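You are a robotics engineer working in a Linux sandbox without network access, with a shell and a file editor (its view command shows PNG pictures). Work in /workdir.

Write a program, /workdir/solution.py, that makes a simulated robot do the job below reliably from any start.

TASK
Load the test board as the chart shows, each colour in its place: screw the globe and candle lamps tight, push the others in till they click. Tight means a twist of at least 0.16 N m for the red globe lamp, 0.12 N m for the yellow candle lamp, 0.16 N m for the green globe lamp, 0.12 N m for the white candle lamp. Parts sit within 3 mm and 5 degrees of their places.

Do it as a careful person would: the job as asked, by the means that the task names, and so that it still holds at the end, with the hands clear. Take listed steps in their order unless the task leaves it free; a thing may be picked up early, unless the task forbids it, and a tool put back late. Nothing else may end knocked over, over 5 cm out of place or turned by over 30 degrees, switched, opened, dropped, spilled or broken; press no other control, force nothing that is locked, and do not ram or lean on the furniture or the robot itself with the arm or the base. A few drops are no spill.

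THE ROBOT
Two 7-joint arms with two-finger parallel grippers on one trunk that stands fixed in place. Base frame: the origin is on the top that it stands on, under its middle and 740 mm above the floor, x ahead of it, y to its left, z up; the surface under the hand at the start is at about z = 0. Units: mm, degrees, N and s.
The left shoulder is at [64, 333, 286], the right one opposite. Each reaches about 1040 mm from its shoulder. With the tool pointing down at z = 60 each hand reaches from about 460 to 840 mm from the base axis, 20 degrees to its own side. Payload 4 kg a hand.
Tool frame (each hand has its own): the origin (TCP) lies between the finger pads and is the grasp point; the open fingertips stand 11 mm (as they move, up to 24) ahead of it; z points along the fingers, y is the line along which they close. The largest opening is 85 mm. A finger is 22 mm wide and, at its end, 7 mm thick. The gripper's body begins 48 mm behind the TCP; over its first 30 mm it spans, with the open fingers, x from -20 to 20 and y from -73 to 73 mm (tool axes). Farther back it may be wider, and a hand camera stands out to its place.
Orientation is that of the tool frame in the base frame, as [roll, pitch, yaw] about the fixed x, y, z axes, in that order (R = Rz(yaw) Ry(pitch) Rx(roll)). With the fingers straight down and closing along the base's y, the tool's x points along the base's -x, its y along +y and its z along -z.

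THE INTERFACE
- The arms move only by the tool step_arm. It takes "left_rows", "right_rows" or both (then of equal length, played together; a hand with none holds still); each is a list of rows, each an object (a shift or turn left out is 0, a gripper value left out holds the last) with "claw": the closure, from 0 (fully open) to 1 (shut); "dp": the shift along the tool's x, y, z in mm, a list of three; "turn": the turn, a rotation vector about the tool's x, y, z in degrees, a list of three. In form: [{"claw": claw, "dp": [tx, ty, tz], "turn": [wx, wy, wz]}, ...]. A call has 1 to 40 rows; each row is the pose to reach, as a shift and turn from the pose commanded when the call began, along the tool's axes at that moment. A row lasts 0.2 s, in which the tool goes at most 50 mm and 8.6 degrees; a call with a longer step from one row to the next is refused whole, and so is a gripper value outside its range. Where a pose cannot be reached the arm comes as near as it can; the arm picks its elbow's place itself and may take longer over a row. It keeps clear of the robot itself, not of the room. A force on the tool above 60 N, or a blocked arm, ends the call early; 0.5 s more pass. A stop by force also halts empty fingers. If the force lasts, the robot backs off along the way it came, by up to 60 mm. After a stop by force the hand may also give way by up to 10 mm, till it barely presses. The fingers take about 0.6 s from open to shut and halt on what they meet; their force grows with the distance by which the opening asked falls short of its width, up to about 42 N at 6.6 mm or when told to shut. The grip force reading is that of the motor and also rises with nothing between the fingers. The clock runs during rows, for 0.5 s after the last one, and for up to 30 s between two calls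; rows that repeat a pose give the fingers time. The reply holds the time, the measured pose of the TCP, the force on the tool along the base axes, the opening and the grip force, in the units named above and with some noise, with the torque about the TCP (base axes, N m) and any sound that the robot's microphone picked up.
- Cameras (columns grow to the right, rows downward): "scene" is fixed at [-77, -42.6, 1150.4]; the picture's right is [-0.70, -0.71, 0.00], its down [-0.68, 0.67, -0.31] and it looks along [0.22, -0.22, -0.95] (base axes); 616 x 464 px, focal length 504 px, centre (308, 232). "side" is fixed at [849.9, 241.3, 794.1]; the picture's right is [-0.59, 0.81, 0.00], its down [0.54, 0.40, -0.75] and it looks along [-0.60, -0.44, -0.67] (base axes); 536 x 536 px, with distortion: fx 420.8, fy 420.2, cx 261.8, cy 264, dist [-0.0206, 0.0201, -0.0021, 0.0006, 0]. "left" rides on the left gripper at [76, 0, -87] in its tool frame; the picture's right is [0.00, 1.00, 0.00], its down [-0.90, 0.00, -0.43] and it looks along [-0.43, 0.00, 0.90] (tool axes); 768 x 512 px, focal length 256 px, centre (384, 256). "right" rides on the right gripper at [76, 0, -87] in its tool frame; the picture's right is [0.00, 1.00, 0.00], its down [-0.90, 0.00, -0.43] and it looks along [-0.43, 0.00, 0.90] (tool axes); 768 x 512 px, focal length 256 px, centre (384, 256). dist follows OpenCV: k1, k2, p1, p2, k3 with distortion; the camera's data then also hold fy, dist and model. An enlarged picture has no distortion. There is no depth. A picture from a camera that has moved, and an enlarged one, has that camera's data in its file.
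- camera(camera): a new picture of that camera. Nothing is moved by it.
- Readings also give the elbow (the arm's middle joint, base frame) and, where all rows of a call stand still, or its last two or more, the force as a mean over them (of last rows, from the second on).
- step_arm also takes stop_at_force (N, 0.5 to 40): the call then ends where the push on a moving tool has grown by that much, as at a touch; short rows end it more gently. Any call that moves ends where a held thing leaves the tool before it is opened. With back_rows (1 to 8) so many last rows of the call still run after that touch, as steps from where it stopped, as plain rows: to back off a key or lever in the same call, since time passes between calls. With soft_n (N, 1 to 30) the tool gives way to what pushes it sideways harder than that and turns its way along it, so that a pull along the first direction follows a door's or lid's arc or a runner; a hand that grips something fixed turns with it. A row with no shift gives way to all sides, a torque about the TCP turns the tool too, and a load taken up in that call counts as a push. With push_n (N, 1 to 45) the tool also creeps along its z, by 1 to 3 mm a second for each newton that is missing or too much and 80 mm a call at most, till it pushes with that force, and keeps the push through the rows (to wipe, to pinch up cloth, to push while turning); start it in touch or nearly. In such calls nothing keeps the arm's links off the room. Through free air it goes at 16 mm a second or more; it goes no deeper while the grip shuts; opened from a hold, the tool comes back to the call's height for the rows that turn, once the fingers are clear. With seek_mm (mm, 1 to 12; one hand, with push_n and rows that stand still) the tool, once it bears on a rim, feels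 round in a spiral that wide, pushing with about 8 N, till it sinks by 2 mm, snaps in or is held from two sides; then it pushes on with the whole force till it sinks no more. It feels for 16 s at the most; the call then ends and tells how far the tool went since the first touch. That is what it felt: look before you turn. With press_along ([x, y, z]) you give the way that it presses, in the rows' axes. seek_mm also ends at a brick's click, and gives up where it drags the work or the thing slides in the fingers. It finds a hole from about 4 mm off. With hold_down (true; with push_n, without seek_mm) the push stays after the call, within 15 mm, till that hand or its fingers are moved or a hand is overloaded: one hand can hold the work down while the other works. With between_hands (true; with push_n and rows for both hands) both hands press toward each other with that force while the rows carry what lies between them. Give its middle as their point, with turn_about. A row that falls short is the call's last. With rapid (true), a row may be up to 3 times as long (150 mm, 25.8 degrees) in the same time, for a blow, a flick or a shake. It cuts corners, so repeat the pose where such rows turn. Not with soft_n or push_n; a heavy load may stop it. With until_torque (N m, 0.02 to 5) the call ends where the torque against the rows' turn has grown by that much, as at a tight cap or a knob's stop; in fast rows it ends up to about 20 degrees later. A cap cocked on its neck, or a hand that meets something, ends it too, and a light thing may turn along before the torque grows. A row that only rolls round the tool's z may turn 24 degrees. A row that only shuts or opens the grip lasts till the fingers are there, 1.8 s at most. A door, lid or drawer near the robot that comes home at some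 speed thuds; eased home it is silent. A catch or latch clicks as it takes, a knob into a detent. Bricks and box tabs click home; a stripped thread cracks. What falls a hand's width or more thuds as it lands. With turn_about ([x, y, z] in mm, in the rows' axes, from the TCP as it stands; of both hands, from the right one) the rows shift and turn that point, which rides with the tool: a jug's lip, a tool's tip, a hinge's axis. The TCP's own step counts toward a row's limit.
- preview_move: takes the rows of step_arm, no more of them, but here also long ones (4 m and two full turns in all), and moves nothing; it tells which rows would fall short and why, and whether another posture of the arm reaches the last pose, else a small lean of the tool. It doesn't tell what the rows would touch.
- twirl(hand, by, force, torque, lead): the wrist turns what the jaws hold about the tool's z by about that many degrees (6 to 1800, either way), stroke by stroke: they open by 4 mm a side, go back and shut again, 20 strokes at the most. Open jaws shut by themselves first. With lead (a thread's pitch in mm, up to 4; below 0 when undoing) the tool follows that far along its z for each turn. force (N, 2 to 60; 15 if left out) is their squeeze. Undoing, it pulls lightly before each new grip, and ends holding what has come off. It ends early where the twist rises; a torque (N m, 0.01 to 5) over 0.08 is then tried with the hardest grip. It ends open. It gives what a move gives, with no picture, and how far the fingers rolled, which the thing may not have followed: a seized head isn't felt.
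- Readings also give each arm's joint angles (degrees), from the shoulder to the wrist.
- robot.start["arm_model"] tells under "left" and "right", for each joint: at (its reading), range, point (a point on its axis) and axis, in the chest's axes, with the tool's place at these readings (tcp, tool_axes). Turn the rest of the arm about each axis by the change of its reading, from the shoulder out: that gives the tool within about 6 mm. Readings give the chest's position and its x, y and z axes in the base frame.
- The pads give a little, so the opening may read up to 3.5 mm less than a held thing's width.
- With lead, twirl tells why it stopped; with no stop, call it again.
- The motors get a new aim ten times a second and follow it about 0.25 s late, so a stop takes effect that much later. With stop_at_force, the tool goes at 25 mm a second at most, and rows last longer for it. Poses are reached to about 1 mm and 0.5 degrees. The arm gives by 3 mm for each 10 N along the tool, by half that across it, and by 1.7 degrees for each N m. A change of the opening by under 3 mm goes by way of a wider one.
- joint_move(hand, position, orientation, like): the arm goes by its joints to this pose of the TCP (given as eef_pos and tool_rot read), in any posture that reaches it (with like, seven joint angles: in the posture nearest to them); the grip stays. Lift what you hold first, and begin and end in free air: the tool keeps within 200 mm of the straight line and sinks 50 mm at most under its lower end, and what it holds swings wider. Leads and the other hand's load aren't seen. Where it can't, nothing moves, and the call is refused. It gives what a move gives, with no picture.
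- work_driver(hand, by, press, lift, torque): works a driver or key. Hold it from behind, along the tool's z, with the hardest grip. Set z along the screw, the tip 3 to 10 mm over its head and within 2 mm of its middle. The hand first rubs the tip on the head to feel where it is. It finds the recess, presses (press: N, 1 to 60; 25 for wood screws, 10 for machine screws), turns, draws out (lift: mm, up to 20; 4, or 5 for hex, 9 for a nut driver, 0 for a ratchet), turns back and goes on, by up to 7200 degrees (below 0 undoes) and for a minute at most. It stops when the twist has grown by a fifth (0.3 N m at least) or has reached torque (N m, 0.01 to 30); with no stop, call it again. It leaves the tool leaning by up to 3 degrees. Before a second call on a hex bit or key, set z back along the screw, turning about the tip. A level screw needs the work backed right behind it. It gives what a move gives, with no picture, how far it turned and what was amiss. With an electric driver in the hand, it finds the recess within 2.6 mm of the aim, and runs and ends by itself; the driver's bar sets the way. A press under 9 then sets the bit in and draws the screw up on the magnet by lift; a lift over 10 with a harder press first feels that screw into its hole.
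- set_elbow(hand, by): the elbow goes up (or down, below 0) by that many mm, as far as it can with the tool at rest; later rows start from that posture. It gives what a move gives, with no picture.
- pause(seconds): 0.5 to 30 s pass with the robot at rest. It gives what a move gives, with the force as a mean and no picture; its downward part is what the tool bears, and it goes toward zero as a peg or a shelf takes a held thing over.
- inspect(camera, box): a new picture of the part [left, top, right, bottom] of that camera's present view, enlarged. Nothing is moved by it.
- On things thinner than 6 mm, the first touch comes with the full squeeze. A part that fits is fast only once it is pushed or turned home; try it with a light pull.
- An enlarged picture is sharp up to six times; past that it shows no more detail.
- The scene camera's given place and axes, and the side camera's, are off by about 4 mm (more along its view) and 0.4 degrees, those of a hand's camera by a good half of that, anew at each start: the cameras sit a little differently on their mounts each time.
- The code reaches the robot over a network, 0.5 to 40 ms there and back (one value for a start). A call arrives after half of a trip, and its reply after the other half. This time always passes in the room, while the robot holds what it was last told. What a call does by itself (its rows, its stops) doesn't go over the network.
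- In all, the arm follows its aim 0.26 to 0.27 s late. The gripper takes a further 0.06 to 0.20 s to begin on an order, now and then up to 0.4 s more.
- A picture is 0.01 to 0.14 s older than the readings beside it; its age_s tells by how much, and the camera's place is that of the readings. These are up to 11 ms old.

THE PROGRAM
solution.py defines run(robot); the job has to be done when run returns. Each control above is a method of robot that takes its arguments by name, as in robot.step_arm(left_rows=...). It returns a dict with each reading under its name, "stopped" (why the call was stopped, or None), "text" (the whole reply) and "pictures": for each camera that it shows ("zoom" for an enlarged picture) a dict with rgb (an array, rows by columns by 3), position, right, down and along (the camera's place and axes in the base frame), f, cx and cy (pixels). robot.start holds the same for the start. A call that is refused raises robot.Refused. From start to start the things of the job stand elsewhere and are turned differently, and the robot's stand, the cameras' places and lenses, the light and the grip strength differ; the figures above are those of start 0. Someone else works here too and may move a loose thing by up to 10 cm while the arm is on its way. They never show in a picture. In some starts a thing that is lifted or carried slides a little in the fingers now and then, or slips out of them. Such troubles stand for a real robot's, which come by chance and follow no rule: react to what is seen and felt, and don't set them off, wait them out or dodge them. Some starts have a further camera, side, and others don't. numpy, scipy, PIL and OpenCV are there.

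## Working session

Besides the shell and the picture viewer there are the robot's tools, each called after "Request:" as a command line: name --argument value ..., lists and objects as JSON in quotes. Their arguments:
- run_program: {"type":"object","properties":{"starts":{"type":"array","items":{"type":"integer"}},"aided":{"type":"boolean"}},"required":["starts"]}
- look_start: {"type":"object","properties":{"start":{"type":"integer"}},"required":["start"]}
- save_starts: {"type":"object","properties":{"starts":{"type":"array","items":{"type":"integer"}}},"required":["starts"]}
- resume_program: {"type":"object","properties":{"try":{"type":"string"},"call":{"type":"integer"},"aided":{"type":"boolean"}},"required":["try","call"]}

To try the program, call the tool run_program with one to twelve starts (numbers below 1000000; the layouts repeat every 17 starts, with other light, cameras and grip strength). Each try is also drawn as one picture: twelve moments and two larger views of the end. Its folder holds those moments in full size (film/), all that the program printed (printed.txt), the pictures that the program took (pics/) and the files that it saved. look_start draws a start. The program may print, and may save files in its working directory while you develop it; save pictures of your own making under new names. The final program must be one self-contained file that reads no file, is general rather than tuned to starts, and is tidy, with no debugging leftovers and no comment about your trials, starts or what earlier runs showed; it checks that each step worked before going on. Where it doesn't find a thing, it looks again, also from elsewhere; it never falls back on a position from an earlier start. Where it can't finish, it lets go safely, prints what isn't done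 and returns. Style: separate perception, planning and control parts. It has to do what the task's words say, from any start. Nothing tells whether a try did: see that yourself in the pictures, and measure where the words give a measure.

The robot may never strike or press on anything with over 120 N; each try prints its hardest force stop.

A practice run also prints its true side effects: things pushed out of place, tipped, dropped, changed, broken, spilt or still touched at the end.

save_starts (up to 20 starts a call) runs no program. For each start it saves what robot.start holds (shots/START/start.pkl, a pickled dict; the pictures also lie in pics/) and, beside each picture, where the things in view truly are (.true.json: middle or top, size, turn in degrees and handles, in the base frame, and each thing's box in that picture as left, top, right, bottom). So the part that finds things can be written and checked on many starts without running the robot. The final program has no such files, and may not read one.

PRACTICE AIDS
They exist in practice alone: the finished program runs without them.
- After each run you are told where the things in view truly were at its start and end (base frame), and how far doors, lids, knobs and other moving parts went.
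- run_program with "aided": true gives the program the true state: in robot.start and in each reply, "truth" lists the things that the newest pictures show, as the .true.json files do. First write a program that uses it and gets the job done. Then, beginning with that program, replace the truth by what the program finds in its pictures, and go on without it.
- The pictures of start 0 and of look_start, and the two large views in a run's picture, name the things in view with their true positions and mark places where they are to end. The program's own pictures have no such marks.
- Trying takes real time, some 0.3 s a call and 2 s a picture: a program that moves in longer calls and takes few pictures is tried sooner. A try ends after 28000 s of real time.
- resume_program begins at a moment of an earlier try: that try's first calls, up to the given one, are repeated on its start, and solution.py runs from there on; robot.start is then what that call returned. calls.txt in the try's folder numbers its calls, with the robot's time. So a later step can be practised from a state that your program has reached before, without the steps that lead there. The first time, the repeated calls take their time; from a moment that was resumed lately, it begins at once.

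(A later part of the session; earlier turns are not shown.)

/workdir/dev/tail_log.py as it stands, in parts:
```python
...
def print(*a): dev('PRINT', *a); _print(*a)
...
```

```bash
cd /workdir && cat src/28_measure.py src/48_sockets.py; wc -l runs/038_start34000/calls.txt; ls runs/038_start34000/pics | wc -l
```

```text
def well_seen(view, points):
    """Whether a view shows points clearly, from near enough and from above."""
    around = view.project(points)[:, None] + 15 / view.pixel_size(points.mean(0)) * grid((-1, 1), (-1, 1))
    steep = angle_between(view.eye - points, UP) < 58
    return (view.lookup(around) > 0).all(1) & steep & (place(inverse(view.pose), points)[:, 2] < 600)


def presence(world, lamp, view):
    """How well a view shows a lamp where it is thought to be: about 1 if it is there, below 0 if not,
    and 0 if that place is out of sight."""
    labels = visible_labels(lamp, lamp.pose, view, obstacles_around(world, lamp))
    return np.mean([suits(finish, lamp.colour)[label] for finish, label in labels] or [0.0])


def measure_lamp(world, lamp, views):
    """Refines the pose of a lamp on the bench from close views. Returns (quality of the fit, pose).
    The quality is no better than what the newest view shows."""
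    obstacles, leans = obstacles_around(world, lamp), 12.0 * (not plumb(lamp.pose))
    roll = 0.0 if lamp.kind.lead or lamp.kind.plug_top else 15.0
    quality, T = fit_lamp(lamp, views, lamp.pose, obstacles, (4, 4, 3, leans, leans, roll), axes=lamp.pose[:3, :3])
    newest = lamp_edges(views[-1], lamp, T, obstacles, 1.0)
    return min(quality, 1.5 * newest.agreement(T).mean()) if newest else quality, straightened(T, lamp.kind.heart)


def plug_points(lamp):
    points = lamp.kind.surface[0]
    return place(lamp.pose, points[(points[:, 2] > 3) & (points[:, 2] < lamp.kind.plug_top)][:12])


def off_edge(T, eyes):
    """By how many degrees cameras miss seeing the plug of a lamp in a pose edge-on."""
    return wrap(heading(place(inverse(T), eyes)), 180)


def find_plug(lamp, T, views, obstacles):
    """Turns a round lamp about its axis until its plug fits the views, each of which may see it shifted a little.
    Returns (how clear that is, pose)."""
    seen = [fit_lamp(lamp, [view], T, obstacles, (1.5, 1.5, 1.5, 0, 0, 0), (2.5, 1.5, 1))[1] for view in views]

    def score(view, S):
        edges = lamp_edges(view, lamp, S, obstacles, 0.8)
        return (edges.agreement(S) - 0.3)[edges.points[:, 2] < lamp.kind.plug_top].sum() if edges else 0.0

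    yaws = np.arange(0, 180, 7.5)
    scores = [sum(score(view, S @ turn(UP * yaw)) for view, S in zip(views, seen)) for yaw in yaws]
    scores = ndimage.gaussian_filter1d(scores, 0.7, mode="wrap")
    best = yaws[scores.argmax()]
    clearness = scores.max() - scores[np.abs(wrap(yaws - best, 180)) > 25].max()
    return clearness, T @ turn(UP * (best + plug_turn(lamp, seen @ turn(UP * best), views, obstacles)))


def plug_turn(lamp, seen, views, obstacles):
    """By how much a round lamp is turned from the poses in which some views see it, going by the edges of its base.
    Views that see the plug edge-on count most."""
    def poses(v):
        return [pose(0.7 * shift) @ S @ turn(UP * 10 * v[0]) for S, shift in zip(seen, v[1:].reshape(-1, 3))]

    values = np.zeros(1 + 3 * len(views))
    shares = [0.3 + 0.7 * np.cos(np.radians(off_edge(S, view.eye))) ** 2 for view, S in zip(views, seen)]
    for reach in (1.0, 1.0, 0.8, 0.6):
        edges = [lamp_edges(view, lamp, S, obstacles, reach, spacing=0.6) for view, S in zip(views, poses(values))]

        def residuals(v):
            return np.concatenate([v] + [share * e.residuals(S)[e.points[:, 2] < lamp.kind.plug_top + 14]
                                         for e, S, share in zip(edges, poses(v), shares) if e])

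        values = least_squares(residuals, values, max_nfev=8).x
    return 10 * values[0]


def measure_held(world, lamp, hold, view, held):
    """Refines the pose of a held lamp in the tool's frame. Returns (quality of the fit, pose).
    The lamp is taken to have slid, swung or turned between the pads only if the view clearly says so."""
    obstacles, T, axes = Obstacles(world.solids(without=[lamp])), view.tool @ held, view.tool[:3, :3]
    ways = [(0.05, UP)] + [(0.09, axes[:, 2])] * bool(axes[2, 2] > -0.95)
    starts = [(doubt, pose(way * slide) @ T) for doubt, way in ways for slide in (-12, -9, -6, -3, 3, 6, 9, 12)]
    starts += [(0.12, turn(axes[:, 1] * angle, view.tool[:3, 3]) @ T) for angle in (-14, -9, -4, 4, 9, 14)]
    if hold.directions and not hold.flat:
        starts += [(0.03, T @ turn(UP * sign * angle)) for angle in range(4, 25, 3) for sign in (1, -1)]
    fits = []
    for doubt, start in [(0.0, T)] + starts:
        spread = (0.7, 0.3, 1, 0.5, 1, 0.7) if doubt else (0.5, 0.3, 0.5, 0.5, 0.7, 0.7)
        quality, S = fit_lamp(lamp, [view], start, obstacles, spread, (2, 1) if doubt else (1.5, 1, 1), axes)
        edges = lamp_edges(view, lamp, S, obstacles, 1.0)
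        fits.append((len(edges.points) if edges else 0, doubt, quality, S))
    most = max(map(first, fits)) + 30
    _, _, quality, S = max(fits, key=lambda fit: (fit[2] - POOR_FIT) * fit[0] / most - 0.8 * fit[1])
    return quality, inverse(view.tool) @ S


def stands_there(world, lamp, view):
    """Whether a view shows a lamp in its socket upright and as deep as it is thought to be."""
    obstacles = obstacles_around(world, lamp)
    there, _ = fit_lamp(lamp, [view], lamp.pose, obstacles, (0.5, 0.5, 0.7, 0.7, 0.7, 3), (1.5, 1, 1))
    quality, T = fit_lamp(lamp, [view], lamp.pose, obstacles, (0.5, 0.5, 6, 1.5, 1.5, 3))
    if there > max(0.85 * quality, POOR_FIT):
        return True
    return quality > POOR_FIT and norm(T[:3, 3] - lamp.pose[:3, 3]) < 4.5 and angle_between(T[:3, 2], UP) < 4


def socket_targets(world, lamp):
    """The poses in which a lamp can go into its socket: a plug fits two ways, a thread any way."""
    seat = raised(world.seat(lamp), THREAD_TURNS * lamp.kind.lead)
    return np.array([seat @ turn(UP * yaw) for yaw in range(0, 360, 15 if lamp.kind.lead else 180)])


def resting_poses(world, lamp, tilt=None):
    """Poses of a lamp on the roomiest parts of the bench, with all headings: at a tilt, or resting as it does now."""
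    if tilt is None:
        tilt = 0.0 if stands(lamp.pose) else 180.0 if face_down(lamp.pose) else lamp.kind.lying_tilt
    spots = grid(spaced(150, 450, 25), world.board[1, 3] + spaced(-500, 500, 25), [15])
    room = obstacles_around(world, lamp).distance(spots, 120.0)
    spots = spots[distinct(spots, np.where(room > 55, room - norm(spots - lamp.pose[:3, 3]) / 50, -np.inf), 90, 10)]
    axis = lamp.pose[:3, 2]
    turns = [turn(swing(UP, axis) * (tilt / max(angle_between(UP, axis), 1e-6) - 1)) @ pose(axes=lamp.pose[:3, :3])]
    if face_down(lamp.pose):
        turns = [turn(X_AXIS * tilt), turn(X_AXIS * -tilt)]
    centred = [T @ pose(-lamp.kind.heart) for T in turns]
    rests = [raised(T, -place(T, lamp.kind.corners)[:, 2].min()) for T in centred]
    poses = [flat_pose(x, y, yaw) @ T for x, y, _ in spots for yaw in range(0, 360, 30) for T in rests]
    return np.reshape(poses, (-1, 4, 4))


def handiest(poses, kind, routers):
    """Those poses of a lamp in which an arm can take it as it would hold it over its socket, the easiest first."""
    if not len(poses):
        return poses
    grips = [grip for grip in grips_on(kind, poses[0]) if grip.lean < 50]
    tools = poses[:, None] @ np.array([grip.tool for grip in sorted(grips, key=lambda grip: grip.cost)[:40]])
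    strain = np.min([router.model.strain(tools).min(1) for router in routers.values()], axis=0)
    return poses[[i for i in np.argsort(strain, kind="stable") if strain[i] < 0.6]]


def plan_transfer(world, lamp, routers, states, sides):
    """A transfer of a lamp by one of some hands, rather by the first; or None. It goes into the socket or,
    where that is awkward or too early, to a pose from which it will be easy."""
    kind, upright = lamp.kind, stands(lamp.pose)
    planner = TransferPlanner(kind, lamp.pose, routers, states, max(lamp.tries - 1, 0))
    if face_down(lamp.pose):
        on_rim = handiest(resting_poses(world, lamp, 90.0), kind, routers)     # from there it tips onto its side
        return planner.best(on_rim, False, sides) or planner.best(resting_poses(world, lamp), False, sides)
    sockets = socket_targets(world, lamp)
    standing = [] if upright or kind.lead else resting_poses(world, lamp, 0.0)
    limit = np.inf if upright else AWKWARD

    def by_way_of_bench(goals, into_socket):
        for T in handiest(resting_poses(world, lamp), kind, routers)[:40] if len(goals) else ():
            transfer = planner.best(T[None], False, sides)
            if transfer and TransferPlanner(kind, T, routers, states).best(goals, into_socket, limit=limit):
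                return transfer
        return None

    def stood_up():
        return planner.best(standing, False, sides, limit) or by_way_of_bench(standing, False)

    direct = None
    if upright or not world.is_early(lamp):
        direct = planner.best(sockets, True, sides[:1], EASY) or planner.best(sockets, True, sides, limit)
    return (direct or (kind.steady and stood_up()) or by_way_of_bench(sockets, True)
            or planner.best(sockets, True, sides) or stood_up())


def plan_putting_down(world, lamp, router, state, held):
    """A pose on a free part of the bench, like the one it was taken from, to which a held lamp can go; or None."""
    targets = resting_poses(world, lamp)
    tools = targets @ inverse(held)
    for i in np.argsort(router.effort(state, tools) + 20 * router.model.strain(tools) ** 2)[:40]:
        if room_to_let_go(router, tools[i], state.opening) > 1.0:
            route = router.route(state, raised(tools[i], HOVER), place(held, lamp.kind.skin))
            if route and router.follow(route[1], [tools[i]]) is not None:
                return targets[i]
    return None


def arm_effort(model, points):
    """How hard it is for an arm to get to some points with its fingers straight down: above 1 it has to lean them."""
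    tools = np.array([model.upright(point * (1, 1, 0) + UP * 90) for point in points])
    return (model.strain(tools) ** 2).sum() + norm(tools[:, :3, 3] - model.foot).sum() / 2000


def likely_side(models, points, active):
    """The side whose hand gets to some points most easily."""
    return min(models, key=lambda side: arm_effort(models[side], points) + 0.1 * (side != active))


def held_between_pads(held, grip):
    """The pose that a lamp takes in the tool's frame when the jaws close: in their middle, and square to them."""
    planned, point = inverse(grip.tool), UP * grip.tool[2, 3]
    if grip.hold.flat:
        held = turn(swing(held[:3, :3] @ grip.tool[:3, 1], Y_AXIS), place(held, point)) @ held
    return pose(Y_AXIS * (place(planned, point) - place(held, point))) @ held


def plan_rise(model, state, top):
    """A path straight up to some height, or as far as the arm can go. The tool leans on the way only if it has to."""
    path, tool, joints = [], state.tool, state.joints
    for step in np.diff(spaced(0, max(top - tool[2, 3], 0), 20)):
        choices = (way_out(tool, step) @ turn(7 * lean) for lean in (0 * UP, Y_AXIS, -Y_AXIS, X_AXIS, -X_AXIS))
        tool, result = next(((T, result) for T in choices if (result := model.follow(joints, [T]))), (None, None))
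        if result is None:
            break
        path, joints = path + [tool], result[0]
    return path


def plan_catch(router, state, seat, lead):
    """Tool poses that turn a held lamp about its socket's axis, by up to a quarter turn, so that its thread takes."""
    path, joints = [], state.joints
    for angle in range(6, 91, 6):
        tool = raised(turn(UP * -angle, seat[:3, 3]) @ state.tool, -lead * angle / 360)
        joints = router.follow(joints, [tool])
        if joints is None or router.model.strain(tool) > 0.97 or room_to_let_go(router, tool, state.opening) < 2:
            break
        path.append(tool)
    return path


def roll_room(router, state, sign):
    """By how many degrees the tool can roll one way (1 or -1) from where it is."""
    joints, angle, roll = state.joints, 0.0, router.model.roll(state.tool)
    while sign * roll + angle < 140:
        joints = router.follow(joints, [state.tool @ turn(UP * sign * (angle + 10))])
        if joints is None or np.abs(joints[6] - router.model.limits[6]).min() < 15:
            break
        angle += 10
    return angle


def screwing_pose(model, lamp, roll):
    """The tool pose in which the jaws are round an upright lamp, right on its axis."""
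    hold = lamp.kind.holds[0]
    return model.upright(lamp.pose[:3, 3] + UP * (hold.heights[0] + fingertip(hold.width) - 14), roll)


553 runs/038_start34000/calls.txt
204
```

```bash
cd /workdir && cat src/10_shapes.py; cat dev/w7.py dev/w8.py; cut -c1-200 runs/038_start34000/calls.txt | sed -n 395,480p
```

```text
# ======================================================================================
# The shapes of the lamps, of the things around them and of the robot's hands
# ======================================================================================

@dataclass(eq=False)
class Piece:
    """A convex piece of a lamp. Its finish is a colour's name, or "own" for the lamp's colour."""
    finish: str
    corners: np.ndarray
    solids: list

    def hull(self):
        return ConvexHull(self.corners)

    def contains(self, points):
        return (points @ self.hull.equations[:, :3].T + self.hull.equations[:, 3]).max(1) < 0


def lathed(finish, profile, x=0.0):
    """A round piece, given by (height, radius) pairs."""
    around = np.radians(np.arange(0, 360, 10))
    corners = np.array([(x + r * np.cos(a), r * np.sin(a), z) for z, r in profile for a in around])
    heights, radii = np.transpose(profile)
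    cuts = spaced(heights[0], heights[-1], 9.0 if np.ptp(radii) > 5 else 100.0)
    solids = [cylinder(np.interp(np.linspace(a, b, 5), heights, radii).max(), (a, b), x)
              for a, b in zip(cuts, cuts[1:])]
    return Piece(finish, corners, solids)


def block(finish, length, width, heights, x=0.0, rounding=0.0):
    solid = box((x - length / 2, x + length / 2), (-width / 2, width / 2), heights)
    outward = unit(grid(*[(0, 1, 2)] * 3)[1:]) if rounding else np.zeros((1, 3))
    corners = (solid.half + rounding * (outward - 1)) * grid(*[(-1, 1)] * 3)[:, None]
    return Piece(finish, place(solid.pose, corners.reshape(-1, 3)), [solid])


@dataclass(eq=False)
class Hold:
    """Where the jaws can close on a lamp."""
    width: float
    heights: tuple              # along the lamp, the best first
    directions: tuple = ()      # from the lamp's x, where its shape sets them
    flat: bool = False          # whether the jaws turn the lamp until its flats lie on them
    cost: float = 0.0
    lengthwise: bool = False    # whether the jaws close on its two ends
    leans: tuple = ()           # of the tool, where only some give the pads enough to bear on

    @property
    def covers_base(self):
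        """Whether a finger is on the part that goes into the socket: that is only good for moving the lamp aside."""
        return self.lengthwise or self.heights[0] < 20


@dataclass(eq=False)
class Kind:
    """A type of lamp. Its frame starts at the tip of its base: z runs to its top, x along its plug."""
    name: str
    colours: tuple
    pieces: list
    holds: list
    socket_top: float
    socket_half: tuple      # outer half sizes of the socket, across and along the board
    lead: float = 0.0       # of its thread; 0 for a lamp that is pushed in
    tight: float = 0.0      # the least twist that counts as tight, N m
    plug_top: float = 0.0   # of a round lamp whose turn shows only in its plug
    lying_tilt: float = 90.0
    steady: bool = False    # whether it stays standing when it is put down

    def corners(self):
        return np.vstack([piece.corners for piece in self.pieces])

    def length(self):
        return self.corners[:, 2].max()

    def heart(self):
        """The middle of the largest piece that has the lamp's colour."""
        own = max((p.corners for p in self.pieces if p.finish == "own"), key=lambda c: np.ptp(c, axis=0).prod())
        return UP * (0.6 * own[:, 2].min() + 0.4 * own[:, 2].max())

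    def solids(self):
        return [solid for piece in self.pieces for solid in piece.solids]

    def surface(self):
        """Points spread evenly over its surface, with the outward direction and the finish at each."""
        random, parts = np.random.default_rng(0), []
        for piece in self.pieces:
            triangles = piece.corners[piece.hull.simplices]
            areas = norm(np.cross(triangles[:, 1] - triangles[:, 0], triangles[:, 2] - triangles[:, 0])) / 2
            picked = random.choice(len(areas), int(areas.sum() / 2), p=areas / areas.sum())
            points = np.einsum("nk,nkj->nj", random.dirichlet((1, 1, 1), len(picked)), triangles[picked])
            normals = piece.hull.equations[picked, :3]
            bare = ~np.any([other.contains(points + 0.5 * normals) for other in self.pieces], axis=0)
            parts.append((points[bare], normals[bare], np.full(bare.sum(), piece.finish, object)))
        points, normals, finishes = map(np.concatenate, zip(*parts))
        picked, distance = [], np.full(len(points), np.inf)
        while len(picked) < 160:
            picked.append(distance.argmax())
            distance = np.minimum(distance, norm(points - points[picked[-1]]))
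        return points[picked], normals[picked], finishes[picked]

    def skin(self):
        """Points for collision checks."""
        return np.vstack([self.surface[0], self.corners[::7]])


GLOBE = Kind(
    "globe", ("red", "green"),
    [lathed("metal", [(0, 4.5), (1.5, 5.5), (4, 9), (7, 12), (8.5, 13), (26, 13)]),
     lathed("own", [(26, 13), (32, 13.7)]),
     lathed("own", [(32, 13.7), (40, 15.5)]),
     lathed("own", [(40, 15.5), (47, 19)]),
     lathed("own", [(47, 19), (55, 22.7), (59.5, 24), (64, 24.2), (69.5, 23), (74.5, 20.9), (79.5, 17.5),
                    (85, 11.3), (87.3, 5.5), (88, 0.1)])],
    holds=[Hold(48.5, (63.5,)), Hold(26, (15,), cost=2)],
    socket_top=50.0, socket_half=(21, 21), lead=3.6, tight=0.16, lying_tilt=78.0)
CANDLE = Kind(
    "candle", ("yellow", "white"),
    [lathed("metal", [(0, 3), (3, 4.3), (6, 6.3), (8, 6.9), (23, 6.9)]),
     lathed("own", [(23, 8.2), (29, 10.3)]),
     lathed("own", [(29, 10.3), (37, 15), (44, 17), (50, 17.5), (58, 17), (66, 15.2), (75, 12.2), (84.3, 8.4),
                    (91.2, 4.8), (93.6, 3.1), (94.5, 0.5)])],
    holds=[Hold(34.5, (51,)), Hold(13.8, (11, 6), cost=2)],
    socket_top=49.0, socket_half=(15, 15), lead=2.8, tight=0.12, lying_tilt=96.0)
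TUBE = Kind(
    "tube", ("black", "teal"),
    [block("own", 15.6, 12.3, (0, 16)), block("own", 32, 17.6, (16, 36.5), rounding=3.8)]
    + [lathed("white", [(36.3, 6.05), (95, 6.05), (98, 5.3), (100.2, 3.1), (101, 0.1)], x) for x in (-7.2, 7.2)],
    holds=[Hold(12.4, (78, 60), (90, 270), flat=True), Hold(27, (78, 60), (0, 180), cost=0.9),
           Hold(32.4, (33,), (0, 180), flat=True, cost=0.5), Hold(17.6, (31,), (90, 270), flat=True, cost=1),
           Hold(15.6, (-2,), (0, 180), flat=True, cost=2, leans=(90, -90))],
    socket_top=43.5, socket_half=(12, 19), lying_tilt=93.0, steady=True)
CAPSULE = Kind(
    "capsule", ("pink", "purple"),
    [block("white", 13, 5, (0, 12.5)), lathed("white", [(12.5, 8.4), (24, 8.4)]),
     lathed("own", [(24, 8), (50, 8), (53.5, 7.3), (56.2, 5.2), (57.6, 2.6), (58, 0.1)])],
    holds=[Hold(16.4, (41, 46)), Hold(58, (29,), cost=2, lengthwise=True)],
    socket_top=40.6, socket_half=(9, 13), plug_top=12.0)
SPOT = Kind(
    "spot", ("blue", "orange"),
    [block("metal", 1.6, 1.6, (0, 7), x) for x in (-2.65, 2.65)]
    + [block("white", 15.6, 9.8, (7.4, 18)), lathed("mirror", [(17.8, 9.3), (25.6, 16.9), (34, 21.4), (39.5, 24)]),
       lathed("own", [(39.5, 25.1), (46.4, 25.1)]), lathed("metal", [(46.4, 25), (47, 25)]),
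       lathed("own", [(47, 22.3), (47.1, 22.3)])],
    holds=[Hold(48.3, (43.5,), tuple(range(15, 360, 30)), flat=True), Hold(15.6, (12.5,), (0, 180), flat=True, cost=2)],
    socket_top=43.0, socket_half=(11, 14), plug_top=17.0, lying_tilt=64.0)
KINDS = (GLOBE, CANDLE, SPOT, CAPSULE, TUBE)
TWIN = {a: b for kind in KINDS for a, b in (kind.colours, kind.colours[::-1])}     # the other colour of the same kind

# The board's frame: x from its front row to its back row, y to the left along the rows.
BOARD_HALF, BOARD_TOP = (80.0, 187.5), 22.0
SEAT_HEIGHT = 28.0      # of the tip of a lamp that is home
THREAD_TURNS = 3.0      # from where a thread takes to where it is home
SOCKETS = ([(kind, -38.0, 150.0 - 60 * i) for i, kind in enumerate((TUBE, CAPSULE, SPOT, CAPSULE, SPOT, TUBE))]
           + [(kind, 38.0, 126.0 - 84 * i) for i, kind in enumerate((GLOBE, CANDLE, GLOBE, CANDLE))])
BOARD_SOLIDS = [box((-BOARD_HALF[0], BOARD_HALF[0]), (-BOARD_HALF[1], BOARD_HALF[1]), (0, BOARD_TOP))]
SOCKET_SOLIDS = [cylinder(k.socket_half[0], (BOARD_TOP, k.socket_top), x, y) if k.lead else
                 box((x - k.socket_half[0], x + k.socket_half[0]), (y - k.socket_half[1], y + k.socket_half[1]),
                     (BOARD_TOP, k.socket_top)) for k, x, y in SOCKETS]

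# The chart is an A3 sheet on a slanted stand. On the sheet x runs up the slope and y to the left.
SHEET = pose((-97, 0, 0)) @ turn(Y_AXIS * -60)
SHEET_X, SHEET_HALF_WIDTH = (4.0, 308.0), 210.0
CHART_SOLIDS = [box(SHEET_X, (-210, 210), (-70, 1)).moved(SHEET), box((-15, 105), (-210, 210), (0, 140))]
CHART_CELLS = ([({TUBE: 86.0, CAPSULE: 102.0, SPOT: 107.0}[kind], y * 1.067) for kind, _, y in SOCKETS[:6]]
               + [(221.0, y * 1.067) for _, _, y in SOCKETS[6:]])      # the drawing for each socket

CARRIER_HALF, CARRIER_TOP = (66.0, 92.0), 6.0
CARRIER_HOLDERS = ((37, -60, 20), (37, 0, 14), (37, 60, 20), (-34, -35, 14), (-34, 35, 14))
CARRIER_SOLIDS = ([box((-66, 66), (-92, 92), (0, CARRIER_TOP))]
                  + [box((x - r, x + r), (y - r, y + r), (0, 25)) for x, y, r in CARRIER_HOLDERS])
CRATE_HALF, CRATE_TOP = (85.0, 130.0), 90.0
CRATE_SOLIDS = [box((-85, 85), (-130, 130), (0, CRATE_TOP))]

# The trunk's post stands at the origin. The bench has a low back board, and walls may stand beside it.
POST_SOLIDS = [cylinder(51, (0, 38)), box((-46, 46), (-32, 32), (30, 58)), cylinder(30, (50, 90)),
               box((-115, 67), (-31, 31), (83, 104)), rod((-3, 0, 100), (-180, 0, 500), 24)]
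BENCH_X, BENCH_HALF_WIDTH = (-100.0, 725.0), 650.0

PAD_HALF_WIDTH, PAD_LENGTH, FULL_OPENING = 11.0, 37.5, 85.0
PALM = box((-20, 20), (-36, 36), (-80, -48))
HAND_CAMERA = pose((76, 0, -87), np.array([(0, 1, 0), (-0.9026, 0, -0.4304), (-0.4304, 0, 0.9026)]).T)
HAND_PICTURE, HAND_FOCAL = np.array([768, 512]), 256.0


def fingertip(opening):
    """How far the fingertips stand ahead of the TCP."""
    return np.sqrt(57.0 ** 2 - (opening / 2 - 4.5) ** 2) - 32.3


def hand_parts(opening):
    """The hand as prisms in the tool frame: (x bounds, outline in y and z). The two pads come first."""
    t, h = fingertip(opening), opening / 2
    finger = [(11.0, [(h, t), (h + 7, t), (h + 7, t - PAD_LENGTH), (h, t - PAD_LENGTH)]),
              (8.0, [(h + 7, t - 5), (h + 13, t - 8), (h + 14, t - 38), (h + 7, t - 38)]),
              (19.5, [(h + 1, t - 39), (h + 13, t - 39), (19, -88), (7, -88)]),
              (14.0, [(h + 7, t - 38), (h + 20, t - 40), (h + 32, t - 52), (68 + h / 8, -68 - h / 5),
                      (64, -100), (30, -100)])]
    parts = [((-x, x), np.multiply(outline, (side, 1))) for x, outline in finger for side in (1, -1)]
    for x, y, z in (((-20, 20), 36, (-50, -80)), ((-39, 39), 39, (-75, -140)), ((-62, -39), 20, (-80, -125))):
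        parts.append((x, np.array([(-y, z[0]), (y, z[0]), (y, z[1]), (-y, z[1])], float)))
    return parts


@functools.lru_cache(maxsize=None)
def hand_points(opening):
    """Points on the surface of the hand, its camera and the wrist, for collision checks."""
    mounts = [((58, 96), 18, (-76, -116)), ((39, 60), 12, (-100, -135)), ((35, 80), 47, (-138, -180))]
    mounts = [(x, np.array([(-y, z[0]), (y, z[0]), (y, z[1]), (-y, z[1])], float)) for x, y, z in mounts]
    points = []
    for i, (x, outline) in enumerate(hand_parts(opening) + mounts):
        step = 6.0 if i < 4 else 13.0
        rim = np.vstack([np.linspace(a, b, int(norm(b - a) / step) + 1, endpoint=False)
                         for a, b in zip(outline, np.roll(outline, -1, 0))])
        face = [p for p in grid(*[spaced(a, b, step) for a, b in zip(outline.min(0), outline.max(0))])
                if cv2.pointPolygonTest(outline.astype(np.float32), tuple(p), True) > 3]
        points += [(a, *p) for a in spaced(*x, step + 2) for p in rim] + [(a, *p) for a in x for p in face]
    around = np.radians(np.arange(0, 360, 24))
    points += [(45 * np.cos(a), 45 * np.sin(a), -z) for a in around for z in range(140, 270, 20)]
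    return np.array(points)


"pictures of a clean run that look at a point: run x y z first_call [last_call]"
from job import *
run=sys.argv[1]; P=np.array(sys.argv[2:5],float); skip=int(sys.argv[5]); last=int(sys.argv[6]) if len(sys.argv)>6 else 9999
d=f'/workdir/runs/{run}/'; fs=[f for f in sorted(glob.glob(d+'pics/*.png'),key=lambda f:int(os.path.basename(f).split('_')[0])) if '/000_' not in f]
pc=[c for c in (l.split() for l in open(d+'calls.txt')) if c[-1] in('camera','inspect')]; ims=[]; names=[]
for f,c in zip(fs,pc):
    if 'zoom' not in f or not skip<=int(c[0])<=last: continue
    p=json.load(open(f[:-3]+'json')); px,z=proj(p,P)
    if z[0]>0 and abs(px[0,0]-384)<300 and abs(px[0,1]-256)<230:
        a=cv2.imread(f); cv2.circle(a,tuple(map(int,px[0])),5,(255,0,255),2); a=cv2.resize(a,(312,208),interpolation=cv2.INTER_AREA); cv2.putText(a,c[0],(3,20),0,0.6,(0,255,255),2); ims.append(a); names.append(c[0])
print(names); ims=ims[:20]
while len(ims)%4: ims.append(ims[0]*0)
cv2.imwrite('/workdir/v/a.png',np.vstack([np.hstack(ims[i:i+4]) for i in range(0,len(ims),4)]))
"tool poses at the pictures of a clean run: run first last"
from job import *
run=sys.argv[1]; a,b=int(sys.argv[2]),int(sys.argv[3])
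d=f'/workdir/runs/{run}/'; fs=[f for f in sorted(glob.glob(d+'pics/*.png'),key=lambda f:int(os.path.basename(f).split('_')[0])) if '/000_' not in f]
pc=[c for c in (l.split() for l in open(d+'calls.txt')) if c[-1] in('camera','inspect')]
for f,c in zip(fs,pc):
    if 'scene' in f or not a<=int(c[0])<=b: continue
    p=json.load(open(f[:-3]+'json')); tool=pose(p['position'],Rotation.from_matrix(camera_pose(p)[:3,:3]).as_matrix())@inverse(HAND_CAMERA)
    print(os.path.basename(f),'call',c[0],c[1],'tcp',tool[:3,3],'lean %.0f'%angle_between(tool[:3,2],-UP),'jaws %.0f'%heading(tool[:3,1]), {k:v for k,v in p.items() if k in('camera','of','age_s')})
395 595.4 s step_arm
396 595.4 s inspect
397 596.3 s step_arm
398 597.4 s step_arm
399 599.1 s step_arm
400 599.1 s inspect
401 599.6 s preview_move
402 602.4 s step_arm
403 602.4 s inspect
404 603.5 s step_arm
405 604.3 s step_arm
406 606.8 s step_arm
407 608.1 s step_arm
408 609.5 s step_arm
409 610.6 s step_arm
410 610.6 s inspect
411 610.8 s preview_move
412 612.5 s step_arm
413 612.5 s camera
414 612.5 s inspect
415 612.6 s preview_move
416 615.7 s step_arm
417 615.7 s inspect
418 616.2 s preview_move
419 617.7 s step_arm
420 617.7 s inspect
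421 618.3 s preview_move
422 618.3 s preview_move
423 620.8 s step_arm
424 620.8 s inspect
425 621.7 s step_arm
426 624.9 s step_arm
427 624.9 s inspect
428 625.8 s step_arm
429 626.9 s step_arm
430 628.6 s step_arm
431 628.6 s inspect
432 629.0 s preview_move
433 634.3 s step_arm
434 635.8 s step_arm
435 635.9 s inspect
436 636.9 s step_arm
437 638.4 s step_arm
438 648.5 s step_arm
439 649.2 s step_arm
440 649.2 s inspect
441 650.3 s step_arm
442 651.8 s step_arm
443 658.9 s step_arm
444 659.7 s step_arm
445 659.7 s inspect
446 660.6 s step_arm
447 662.2 s step_arm
448 676.3 s step_arm
449 677.2 s step_arm
450 677.2 s inspect
451 678.2 s step_arm
452 678.9 s step_arm
453 679.6 s step_arm
454 681.3 s step_arm
455 684.9 s step_arm
456 686.4 s step_arm
457 687.7 s step_arm
458 687.7 s inspect
459 688.0 s preview_move
460 689.4 s step_arm
461 689.4 s camera
462 689.5 s inspect
463 689.6 s preview_move
464 689.6 s preview_move
465 691.4 s step_arm
466 691.4 s inspect
467 694.9 s step_arm
468 694.9 s inspect
469 695.8 s step_arm
470 696.9 s step_arm
471 698.6 s step_arm
472 698.6 s inspect
473 698.9 s preview_move
474 701.4 s step_arm
475 701.4 s inspect
476 702.4 s step_arm
477 703.1 s step_arm
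478 703.9 s step_arm
479 706.5 s step_arm
480 707.9 s step_arm
```

```bash
cd /workdir/dev && python w8.py 038_start34000 400 462; python w7.py 038_start34000 249 -160 50 425 553; cat ../src/60_control.py
```

```text
442_zoom.png call 400 599.1 tcp [ 484.9 -657.1  107.8] lean 24 jaws 161 {'age_s': 0.13}
445_zoom.png call 403 602.4 tcp [ 246.  -403.8  152.9] lean 24 jaws 180 {'age_s': 0.133}
452_zoom.png call 410 610.6 tcp [ 248.5 -402.8  155.7] lean 23 jaws 180 {'age_s': 0.132}
456_right.png call 413 612.5 tcp [ 324.3 -483.2  158.3] lean 0 jaws -150 {'age_s': 0.132}
457_zoom.png call 414 612.5 tcp [ 324.3 -483.2  158.4] lean 0 jaws -150 {'age_s': 0.119}
460_zoom.png call 417 615.7 tcp [ 241.8 -827.4  160.4] lean 0 jaws 140 {'age_s': 0.112}
463_zoom.png call 420 617.7 tcp [ 238.8 -828.6  158.6] lean 0 jaws 140 {'age_s': 0.119}
467_zoom.png call 424 620.8 tcp [ 110.8 -633.7  100.3] lean 12 jaws -168 {'age_s': 0.129}
470_zoom.png call 427 624.9 tcp [ 111.7 -632.9   52.9] lean 12 jaws -168 {'age_s': 0.11}
474_zoom.png call 431 628.6 tcp [ 111.8 -632.5   71.9] lean 12 jaws -168 {'age_s': 0.12}
478_zoom.png call 435 635.9 tcp [ 247.5 -157.8  118.9] lean 12 jaws -0 {'age_s': 0.134}
484_zoom.png call 440 649.2 tcp [ 246.6 -158.2  108.2] lean 13 jaws 1 {'age_s': 0.12}
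489_zoom.png call 445 659.7 tcp [ 250.8 -158.6  107.8] lean 12 jaws 2 {'age_s': 0.123}
494_zoom.png call 450 677.2 tcp [ 246.6 -154.6  108. ] lean 13 jaws 3 {'age_s': 0.117}
503_zoom.png call 458 687.7 tcp [ 248.7 -158.7  159. ] lean 7 jaws 1 {'age_s': 0.137}
506_right.png call 461 689.4 tcp [314.8 -27.1 157.8] lean 1 jaws 20 {'age_s': 0.127}
507_zoom.png call 462 689.5 tcp [314.8 -27.2 157.8] lean 0 jaws 20 {'age_s': 0.133}
['435', '440', '445', '450', '458', '475', '483', '551']
# ======================================================================================
# Control
# ======================================================================================

TOUCH_FORCE, PRESS_FORCE = 4.0, 14.0
SCREWING_SQUEEZE = 3.6      # mm; with this grip the pads slip on a lamp before it is overtightened


class Setback(Exception):
    """A step did not work as planned."""


class Hand:
    """Moves one arm and keeps its newest readings."""

    def __init__(self, robot, side, readings):
        self.robot, self.side, self.readings = robot, side, readings
        self.model = ArmModel(robot.start, side)
        self.sounds = ""        # all that was heard since it was last cleared
        self.stuck = False      # whether its posture kept it from following a path

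    def call(self, name, **arguments):
        try:
            reply = getattr(self.robot, name)(**arguments)
        except self.robot.Refused as refusal:
            raise Setback(f"a call was refused ({refusal})") from refusal
        self.readings.update(reply)
        self.sounds += str(reply.get("heard", ""))
        return reply

    def read(self, name):
        return np.array(self.readings[f"{self.side}_{name}"], float)

    @property
    def tool(self):
        return pose(self.read("eef_pos"), Rotation.from_euler("xyz", self.read("tool_rot"), degrees=True).as_matrix())

    @property
    def opening(self):
        return float(np.clip(self.read("width"), 0, FULL_OPENING))

    @property
    def state(self):
        return ArmState(self.tool, self.read("joint angles"), self.opening)

    @property
    def solids(self):
        return self.model.solids(self.read("joint angles"))

    @property
    def cramped(self):
        """Whether the arm is stuck, has its shoulder joints wound far against each other, or its wrist flipped."""
        joints = self.read("joint angles")
        return self.stuck or abs(joints[2]) > 75 or joints[5] < 0

    def rows(self, path, opening=None):
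        steps = inverse(self.tool) @ np.array(path)
        rows = [{"dp": T[:3, 3].tolist(), "turn": v.tolist()} for T, v in zip(steps, unwound(map(turn_vector, steps)))]
        if opening is not None:
            rows[0]["claw"] = float(np.clip(1 - opening / FULL_OPENING, 0, 1))
        return rows

    def play(self, rows, **options):
        """Runs rows; returns why they were stopped, or None."""
        return self.call("step_arm", **{f"{self.side}_rows": rows}, **options)["stopped"]

    def approves(self, path):
        """Asks the robot whether the arm would get along a path, as far as that stays short of a full turn."""
        rows = self.rows(path[::-(len(path) // 40 + 1)][::-1])
        rows = list(itertools.takewhile(lambda row: norm(row["turn"]) < 320, rows))
        try:
            return "every row is in reach" in self.call("preview_move", **{f"{self.side}_rows": rows})["text"]
        except Setback:
            return True

    def travel(self, path, opening=None):
        """Follows a path through free air."""
        while path:
            turned = np.cumsum([0] + [norm(turn_vector(inverse(a) @ b)) for a, b in zip(path, path[1:30])])
            count = int((turned < 160).sum())
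            stop = self.play(self.rows(sweep(self.tool, path[0], shift=49, angle=8.5) + path[1:count], opening))
            if stop:
                raise Setback(f"a move was stopped ({stop})")
            if not self.is_at(path[count - 1], 12.0):
                self.stuck = True
                raise Setback("the arm fell short of a pose")
            path, opening = path[count:], None

    def is_at(self, goal, within):
        """Whether the tool is within so many mm and degrees of a pose."""
        error = inverse(self.tool) @ goal
        return max(norm(error[:3, 3]), norm(turn_vector(error))) < within

    def rise(self, height=LOOK_HEIGHTS[0]):
        """Takes the fingers straight up until they are above all lamps, or as far as the arm can go."""
        path = plan_rise(self.model, self.state, height)
        if path and (stop := self.play(self.rows(path))):
            raise Setback(f"a move was stopped ({stop})")

    def swing_to(self, state):
        """Moves the arm by its joints to a state high above the bench; returns whether it found a way."""
        angles = Rotation.from_matrix(state.tool[:3, :3]).as_euler("xyz", degrees=True)
        with contextlib.suppress(Setback):
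            self.call("joint_move", hand=self.side, position=state.tool[:3, 3].tolist(), orientation=angles.tolist(),
                      like=state.joints.tolist())
            self.stuck = False
            return True
        return False

    def move_to(self, goal, step=25.0):
        self.travel(sweep(self.tool, goal, shift=step))

    def settle(self, goal, within=0.6, tries=3):
        """Corrects the tool's pose until it is close to a goal."""
        for _ in range(tries):
            if not self.is_at(goal, within):
                self.move_to(goal)

    def feel_to(self, goal, force=TOUCH_FORCE, step=4.0):
        """Moves slowly to a goal, or until it touches something; returns how many mm before the goal that was."""
        shift = max(step, norm(goal[:3, 3] - self.tool[:3, 3]) / 38)
        stop = self.play(self.rows(sweep(self.tool, goal, shift=shift)), stop_at_force=force)
        return norm(goal[:3, 3] - self.tool[:3, 3]) if stop else 0.0

    def press_down(self, force, **options):
        self.play([{}] * 4, push_n=force, press_along=(-self.tool[2, :3]).tolist(), **options)

    def set_opening(self, opening):
        self.play(self.rows([self.tool], opening))

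    def holds(self, width):
        return -5.0 < self.opening - width < 3.0

    def roll_by(self, angle, lead=0.0, **options):
        """Rolls the tool about its own z, going ahead by a lead for each turn; returns why it was stopped, or None."""
        angles = np.linspace(0, angle, int(abs(angle) / 15) + 2)[1:]
        return self.play([{"dp": [0, 0, lead * a / 360], "turn": [0, 0, a]} for a in angles], **options)

    def twist_further(self, angle):
        """Turns the tool on a little and returns the torque with which it then twists what it holds."""
        self.play([{"turn": [0, 0, angle]}] * 4)
        return -self.read("torque") @ self.tool[:3, 2]

    def tighten(self, angle, lead, torque):
        """Turns what is held by up to an angle, in small steps once it is snug; returns whether it got to a torque."""
        end, snug = self.model.roll(self.tool) + angle, False
        for _ in range(16):
            left = end - self.model.roll(self.tool)
            if left < 4:
                break
            if not snug:
                snug = self.roll_by(left, lead, until_torque=0.1) is not None
            elif (twist := self.twist_further(3.5)) >= torque:
                return True
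            else:
                snug = twist > 0.07
        return False

    def lift_elbow(self):
        if self.model.elbow_drop(self.read("joint angles")) > 35:
            self.call("set_elbow", hand=self.side, by=300)


class Eyes:
    """Takes pictures and makes views of them."""

    def __init__(self, robot, hands):
        self.robot, self.hands = robot, hands
        self.optics = {side: Optics(HAND_CAMERA) for side in SIDES}
        self.optics["scene"] = Optics(camera_pose(robot.start["pictures"]["scene"]))

    def view(self, camera, picture):
        arms = [solid for side, hand in self.hands.items() for solid in hand.solids[:2 if side == camera else None]]
        carrier = (self.hands[camera].tool, self.hands[camera].opening) if camera in SIDES else ()
        return View(picture, self.optics[camera], arms, *carrier)

    def wide(self, camera):
        return self.view(camera, self.robot.camera(camera=camera)["pictures"][camera])

    def zoom(self, side, points, margin=12.0):
        """An enlarged view of some points, with a margin in mm around them."""
        frame = zoom_frame(self.hands[side].tool, points, margin)
        return self.view(side, self.robot.inspect(camera=side, box=frame)["pictures"]["zoom"])

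    def balance(self, views):
        """Sets the colours of each camera from its wide views."""
        for optics in self.optics.values():
            optics.balance([view.rgb for view in views if view.optics is optics])
        for view in views:
            view.forget_labels()
```

View /workdir/v/a.png

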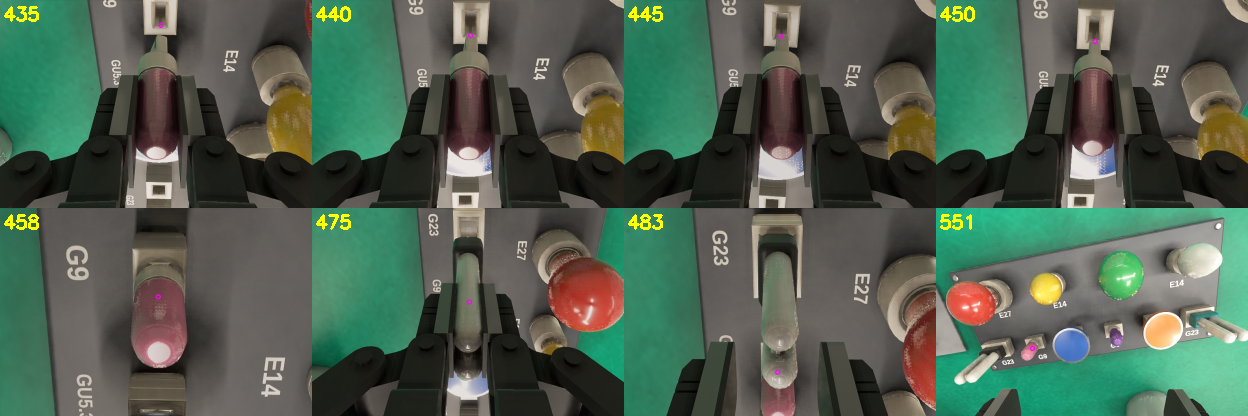

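```bash
cd /workdir/runs/038_start34000/pics && python -c "
import cv2,numpy as np
ims=[cv2.imread(f'{n}_zoom.png') for n in (467,470,474,478,484,489,494,503)]
print([i.shape for i in ims])
ims=[cv2.resize(i[0:330,254:514],None,fx=1.4,fy=1.4,interpolation=cv2.INTER_CUBIC) for i in ims]
cv2.imwrite('/workdir/v/a.png',np.vstack([np.hstack(ims[:4]),np.hstack(ims[4:])]))
"; cd /workdir; cat src/24_fit.py; ls dev
```

```text
[(512, 768, 3), (512, 768, 3), (512, 768, 3), (512, 768, 3), (512, 768, 3), (512, 768, 3), (512, 768, 3), (512, 768, 3)]
# ======================================================================================
# Perception: measuring by edges
# ======================================================================================

MOUNT_SHIFT, MOUNT_TURN = 2.0, 0.3      # about how far a camera sits off its given pose
POSSIBLE, DOUBTFUL, LIKELY, SURE, CERTAIN = 0.14, 0.22, 0.4, 0.65, 0.95     # merits of a lamp's pose
POOR_FIT, FAIR_FIT = 0.16, 0.26                 # share of an outline that lies on edges
ABSENT = -0.3                                   # how well a view suits a lamp that is not there
CLEAR_PLUG = 4.5                                # by how much the best turn of a plug outdoes the others


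@dataclass(eq=False)
class Edges:
    """Points of a model's outline in one view, and where along their normals the picture has its edges."""
    view: View
    points: np.ndarray
    normals: np.ndarray
    found: np.ndarray       # pixels
    strength: np.ndarray    # 0 where no edge was found, up to 1
    pixel_size: float

    def misses(self, T):
        """How far the outline of the model in a pose lies from the edges, in mm."""
        return ((self.view.project(place(T, self.points)) - self.found) * self.normals).sum(-1) * self.pixel_size

    def agreement(self, T):
        """For each point, from 0 to 1: whether the outline of the model in a pose lies on an edge."""
        return self.strength * np.exp(-(self.misses(T) / (0.5 + 0.5 * self.pixel_size)) ** 2)

    def residuals(self, T):
        misses = self.misses(T) / (0.2 + 0.35 * self.pixel_size)
        return 0.4 * self.strength * misses / (1 + 0.25 * misses ** 2) ** 0.25


def find_edges(view, T, points, normals, reach, rate):
    """Searches across an outline, up to a reach in mm. rate(step in tone, label inside, label outside) is 0 to 1."""
    pixel_size = view.pixel_size(place(T, points.mean(0)))
    pace = float(np.clip(0.15 / pixel_size, 0.5, 1.5))
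    half = int(max(reach / pixel_size, 1.5) / pace) + 4
    offsets = np.arange(-half, half + 1) * pace
    pixels = view.project(place(T, points))
    lines = pixels[:, None] + offsets[:, None] * normals[:, None]
    aside = normals[:, None, ::-1] * (1, -1) * pace * 1.5
    tones = sum(view.tones(lines + k * aside) for k in (-1, 0, 1)) / 3
    steps = -4.0 * ndimage.gaussian_filter1d(tones, 1.6, axis=1, order=1, mode="nearest")
    size = norm(steps)
    peaks = (size >= np.roll(size, 1, 1)) & (size > np.roll(size, -1, 1)) & (np.abs(offsets) <= (half - 3) * pace)
    apart = max(2.0, 4 * pace) * normals[:, None]
    ratings = peaks * rate(steps, view.lookup(lines - apart), view.lookup(lines + apart))
    best = (ratings * np.exp(-0.7 * (offsets / offsets[-4]) ** 2)).argmax(1).clip(1, 2 * half - 1)
    rows = np.arange(len(points))
    before, at, after = (size[rows, best + k] for k in (-1, 0, 1))
    shift = offsets[best] + pace * np.clip(0.5 * (before - after) / np.minimum(before - 2 * at + after, -1e-9), -1, 1)
    return Edges(view, points, normals, pixels + shift[:, None] * normals, ratings[rows, best], pixel_size)


def in_sight(view, points, obstacles, margin=2.0):
    """Whether points lie in the picture with nothing in front of them."""
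    pixels = view.project(points)
    around = pixels[:, None] + (3 + margin / view.pixel_size(points.mean(0))) * grid((-1, 1), (-1, 1))
    seen = (view.lookup(around) > 0).all(1)
    if seen.any():
        seen[seen] = ~obstacles.hides(view.eye, points[seen] + 2.5 * unit(view.eye - points[seen]))
    return seen


def face_edges(view, T, points, outward, reach, ground=None):
    """The edges of a pale face in the x-y plane of a pose, near points of its outline. A label may be
    given for the ground against which it stands."""
    pixels = view.project(place(T, points))
    normals = unit(view.project(place(T, points + np.cross(UP, outward))) - pixels)[:, ::-1] * (1, -1)
    normals *= np.sign((normals * (view.project(place(T, points + outward)) - pixels)).sum(1, keepdims=True))

    def rate(step, inside, outside):
        return np.tanh(np.maximum(step[..., 0] - 0.02, 0) / 0.12) * (ground is None or outside == ground)

    return find_edges(view, T, points, normals, reach, rate)


def socket_edges(view, board, obstacles, reach):
    """The far edges and the sides of the sockets' tops; in steep views their near edges too."""
    points, outward = (np.vstack(parts) for parts in zip(*map(socket_rim, range(len(SOCKETS)))))
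    sight = unit(points - place(inverse(board), view.eye))
    seen = in_sight(view, place(board, points), obstacles) & (sight[:, 2] < -0.6)
    if seen.sum() < 40:
        return None
    edges = face_edges(view, board, points[seen], outward[seen], reach)
    wall = np.maximum(-(sight * outward)[seen].sum(1), 0) * 20 / edges.pixel_size
    edges.strength *= np.where((wall > 0.5) & (wall < 6), 0.2, 1.0)
    return edges


def calibrate(world, views):
    """Fits the board's pose, and how each camera sits on its mount, to the edges of the sockets."""
    cameras = list({view.optics: None for view in views})
    start, obstacles = world.board, Obstacles(world.solids(board=False))
    tops = Pattern(SOCKET_TOPS)

    def apply(values):
        for optics, v in zip(cameras, values[3:].reshape(-1, 6)):
            optics.correction = pose(v[:3] * MOUNT_SHIFT) @ turn(v[3:] * MOUNT_TURN)
        return start @ flat_pose(*values[:3])

    mounts = [np.r_[c.correction[:3, 3] / MOUNT_SHIFT, turn_vector(c.correction) / MOUNT_TURN] for c in cameras]
    values = np.r_[np.zeros(3), np.ravel(mounts)]
    boards = [climb(lambda some: tops.score([view], some), start, (4, 4, 0, 0, 0, 0.3), rounds=5)[1] for view in views]
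    for reach in (3.0, 2.0, 1.2, 1.0):
        edges = [e for view, board in zip(views, boards) if (e := socket_edges(view, board, obstacles, reach))]

        def residuals(v):
            board = apply(v)
            return np.concatenate([v[:3] / 50, v[3:]] + [e.residuals(board) for e in edges])

        values = least_squares(residuals, values, max_nfev=10).x
        boards = [apply(values)] * len(views)
    world.board = boards[0]


def measure_chart(world, views):
    """Fits the chart's pose to the lower edge and the sides of its sheet."""
    parts = [(grid([SHEET_X[0]], np.arange(-200, 201, 10), [0]), -X_AXIS)]
    parts += [(grid(np.arange(15, 130, 8), [side * SHEET_HALF_WIDTH], [0]), side * Y_AXIS) for side in (1, -1)]
    points = np.vstack([some for some, _ in parts])
    outward = np.vstack([np.tile(way, (len(some), 1)) for some, way in parts])
    obstacles = Obstacles(world.columns)
    for reach in (14.0, 7.0, 3.0):
        sheet = world.chart @ SHEET
        facing = [view for view in views if place(inverse(sheet), view.eye)[2] > 30]
        edges = [face_edges(view, sheet, points[seen], outward[seen], reach, LABEL["mat"]) for view in facing
                 if (seen := in_sight(view, place(sheet, points), obstacles)).sum() > 10]

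        def residuals(v):
            return np.concatenate([v / 3] + [e.residuals(world.chart @ flat_pose(*v) @ SHEET) for e in edges])

        world.chart = world.chart @ flat_pose(*least_squares(residuals, np.zeros(3), max_nfev=15).x)


def lamp_edges(view, lamp, T, obstacles, reach, spacing=1.5):
    """The edges along the outline of a lamp and between its pieces of different finish."""
    hulls = []
    for piece in lamp.kind.pieces:
        pixels = view.project(place(T, piece.corners))
        order = cv2.convexHull(pixels.astype(np.float32), returnPoints=False)[:, 0]
        order = np.append(order, order[0])
        sides = np.diff(pixels[order], axis=0)
        hulls.append((piece, order, pixels[order], norm(sides), unit(sides)[:, ::-1] * (1, -1)))
    pixel_size, eye_height = view.pixel_size(place(T, lamp.kind.heart)), place(inverse(T), view.eye)[2]
    found = []
    for piece, order, pixels, lengths, normals in hulls:
        ends = np.r_[0, np.cumsum(lengths)]
        along = np.arange(0, ends[-1], max(spacing / pixel_size, 2.0))
        points = np.column_stack([np.interp(along, ends, c) for c in piece.corners[order].T])
        outward = normals[np.searchsorted(ends, along, "right") - 1]
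        beyond = view.project(place(T, points)) + outward * 0.4 / pixel_size
        shown = np.ones(len(points), bool)
        for other, _, rim, _, rim_normals in hulls:
            low, high = other.corners[:, 2].min(), other.corners[:, 2].max()
            in_front = eye_height > low if low > piece.corners[0, 2] else eye_height < high
            if other is not piece and (in_front or other.finish == piece.finish):
                shown &= (beyond @ rim_normals.T - (rim[:-1] * rim_normals).sum(1)).max(1) > 0
        table = suits(piece.finish, lamp.colour)
        found.append((points[shown], outward[shown], np.tile(table, (shown.sum(), 1))))
    points, normals, tables = (np.vstack(parts) for parts in zip(*found))
    seen = in_sight(view, place(T, points), obstacles, 0.5)
    if seen.sum() < 12:
        return None
    rows, tables = np.arange(seen.sum())[:, None], tables[seen]

    def rate(step, inside, outside):
        plausible = np.clip(0.6 + 0.55 * tables[rows, inside], 0, 1) * np.where(tables[rows, outside] == 1, 0.45, 1)
        return np.tanh(np.maximum(norm(step) - 0.025, 0) / 0.1) * plausible * (outside > 0) * (inside > 0)

    return find_edges(view, T, points[seen], normals[seen], reach, rate)


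def fit_lamp(lamp, views, start, obstacles, spread, reaches=(6, 4, 2.5, 1.5, 1), axes=np.eye(3)):
    """Fits a lamp's outline to its edges. The spread tells how far the start may be off, along and about
    some axes, at the lamp's heart. Returns (share of the outline that lies on an edge, pose)."""
    centre, values, edges = place(start, lamp.kind.heart), np.zeros(6), []

    def moved(v):
        return pose(axes @ (v * spread)[:3]) @ turn(axes @ (v * spread)[3:], centre) @ start

    for reach in reaches:
        edges = [e for view in views if (e := lamp_edges(view, lamp, moved(values), obstacles, reach))]
        if not edges:
            return 0.0, start

        def residuals(v):
            T = moved(v)
            return np.concatenate([v] + [e.residuals(T) for e in edges])

        values = least_squares(residuals, values, max_nfev=6).x
    T = moved(values)
    return np.concatenate([e.agreement(T) for e in edges]).mean(), T


def visible_labels(lamp, T, view, obstacles):
    """(finish, label) at points on the side of a lamp that faces a camera; none if half of it is out of sight."""
    points, normals, finishes = lamp.kind.surface
    points = place(T, points)
    facing = (normals @ T[:3, :3].T * unit(view.eye - points)).sum(1) > 0.35
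    seen = facing & in_sight(view, points, obstacles, 0.5)
    return list(zip(finishes[seen], view.lookup(view.project(points[seen])))) if seen.sum() > 0.5 * facing.sum() else []


def colour_lead(lamp, T, views, obstacles):
    """How much better views suit a lamp's own colour than its twin's: from about -1.5 to 1.5."""
    lead = suits("own", lamp.colour) - suits("own", TWIN[lamp.colour])
    votes = [lead[label] for view in views
             for finish, label in visible_labels(lamp, T, view, obstacles) if finish == "own"]
    return sum(votes) / (len(votes) + 5)


board0.npy
brief.sh
build.sh
c1.py
c2.py
cl.sh
ctx.sh
data.py
e1.py
ed.py
f1.py
f2.py
g1.py
g10.py
g11.py
g12.py
g2.py
g3.py
g4.py
g5.py
g6.py
g7.py
g8.py
g9.py
h1.py
h2.py
h3.py
h4.py
h5.py
h6.py
h7.py
job.py
k1.py
k2.py
k3.py
k4.py
m1.py
p1.py
p2.py
p3.py
p4.py
p5.py
p6.py
pp.sh
probe_a.py
probe_b.py
q1.py
q10.py
q11.py
q12.py
q13.py
q14.py
q2.py
q3.py
q4.py
q5.py
q6.py
q7.py
q8.py
q9.py
s1.py
sol.py
sol_old.py
t1.py
t2.py
t3.py
t4.py
tail_drop.py
tail_flip.py
tail_log.py
tail_probe.py
tail_push.py
tail_quiet.py
tail_resume.py
tail_survey.py
tail_topple.py
tail_yaw.py
tr.py
two.sh
undefined.py
v1.py
v2.py
v3.py
vw.py
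w1.py
w2.py
w3.py
w4.py
w5.py
w6.py
w7.py
w8.py
xlib.py
y1.py
y2.py
y3.py
z1.py
z10.py
z11.py
z12.py
z2.py
z3.py
z4.py
z5.py
z6.py
z7.py
z8.py
z9.py
```

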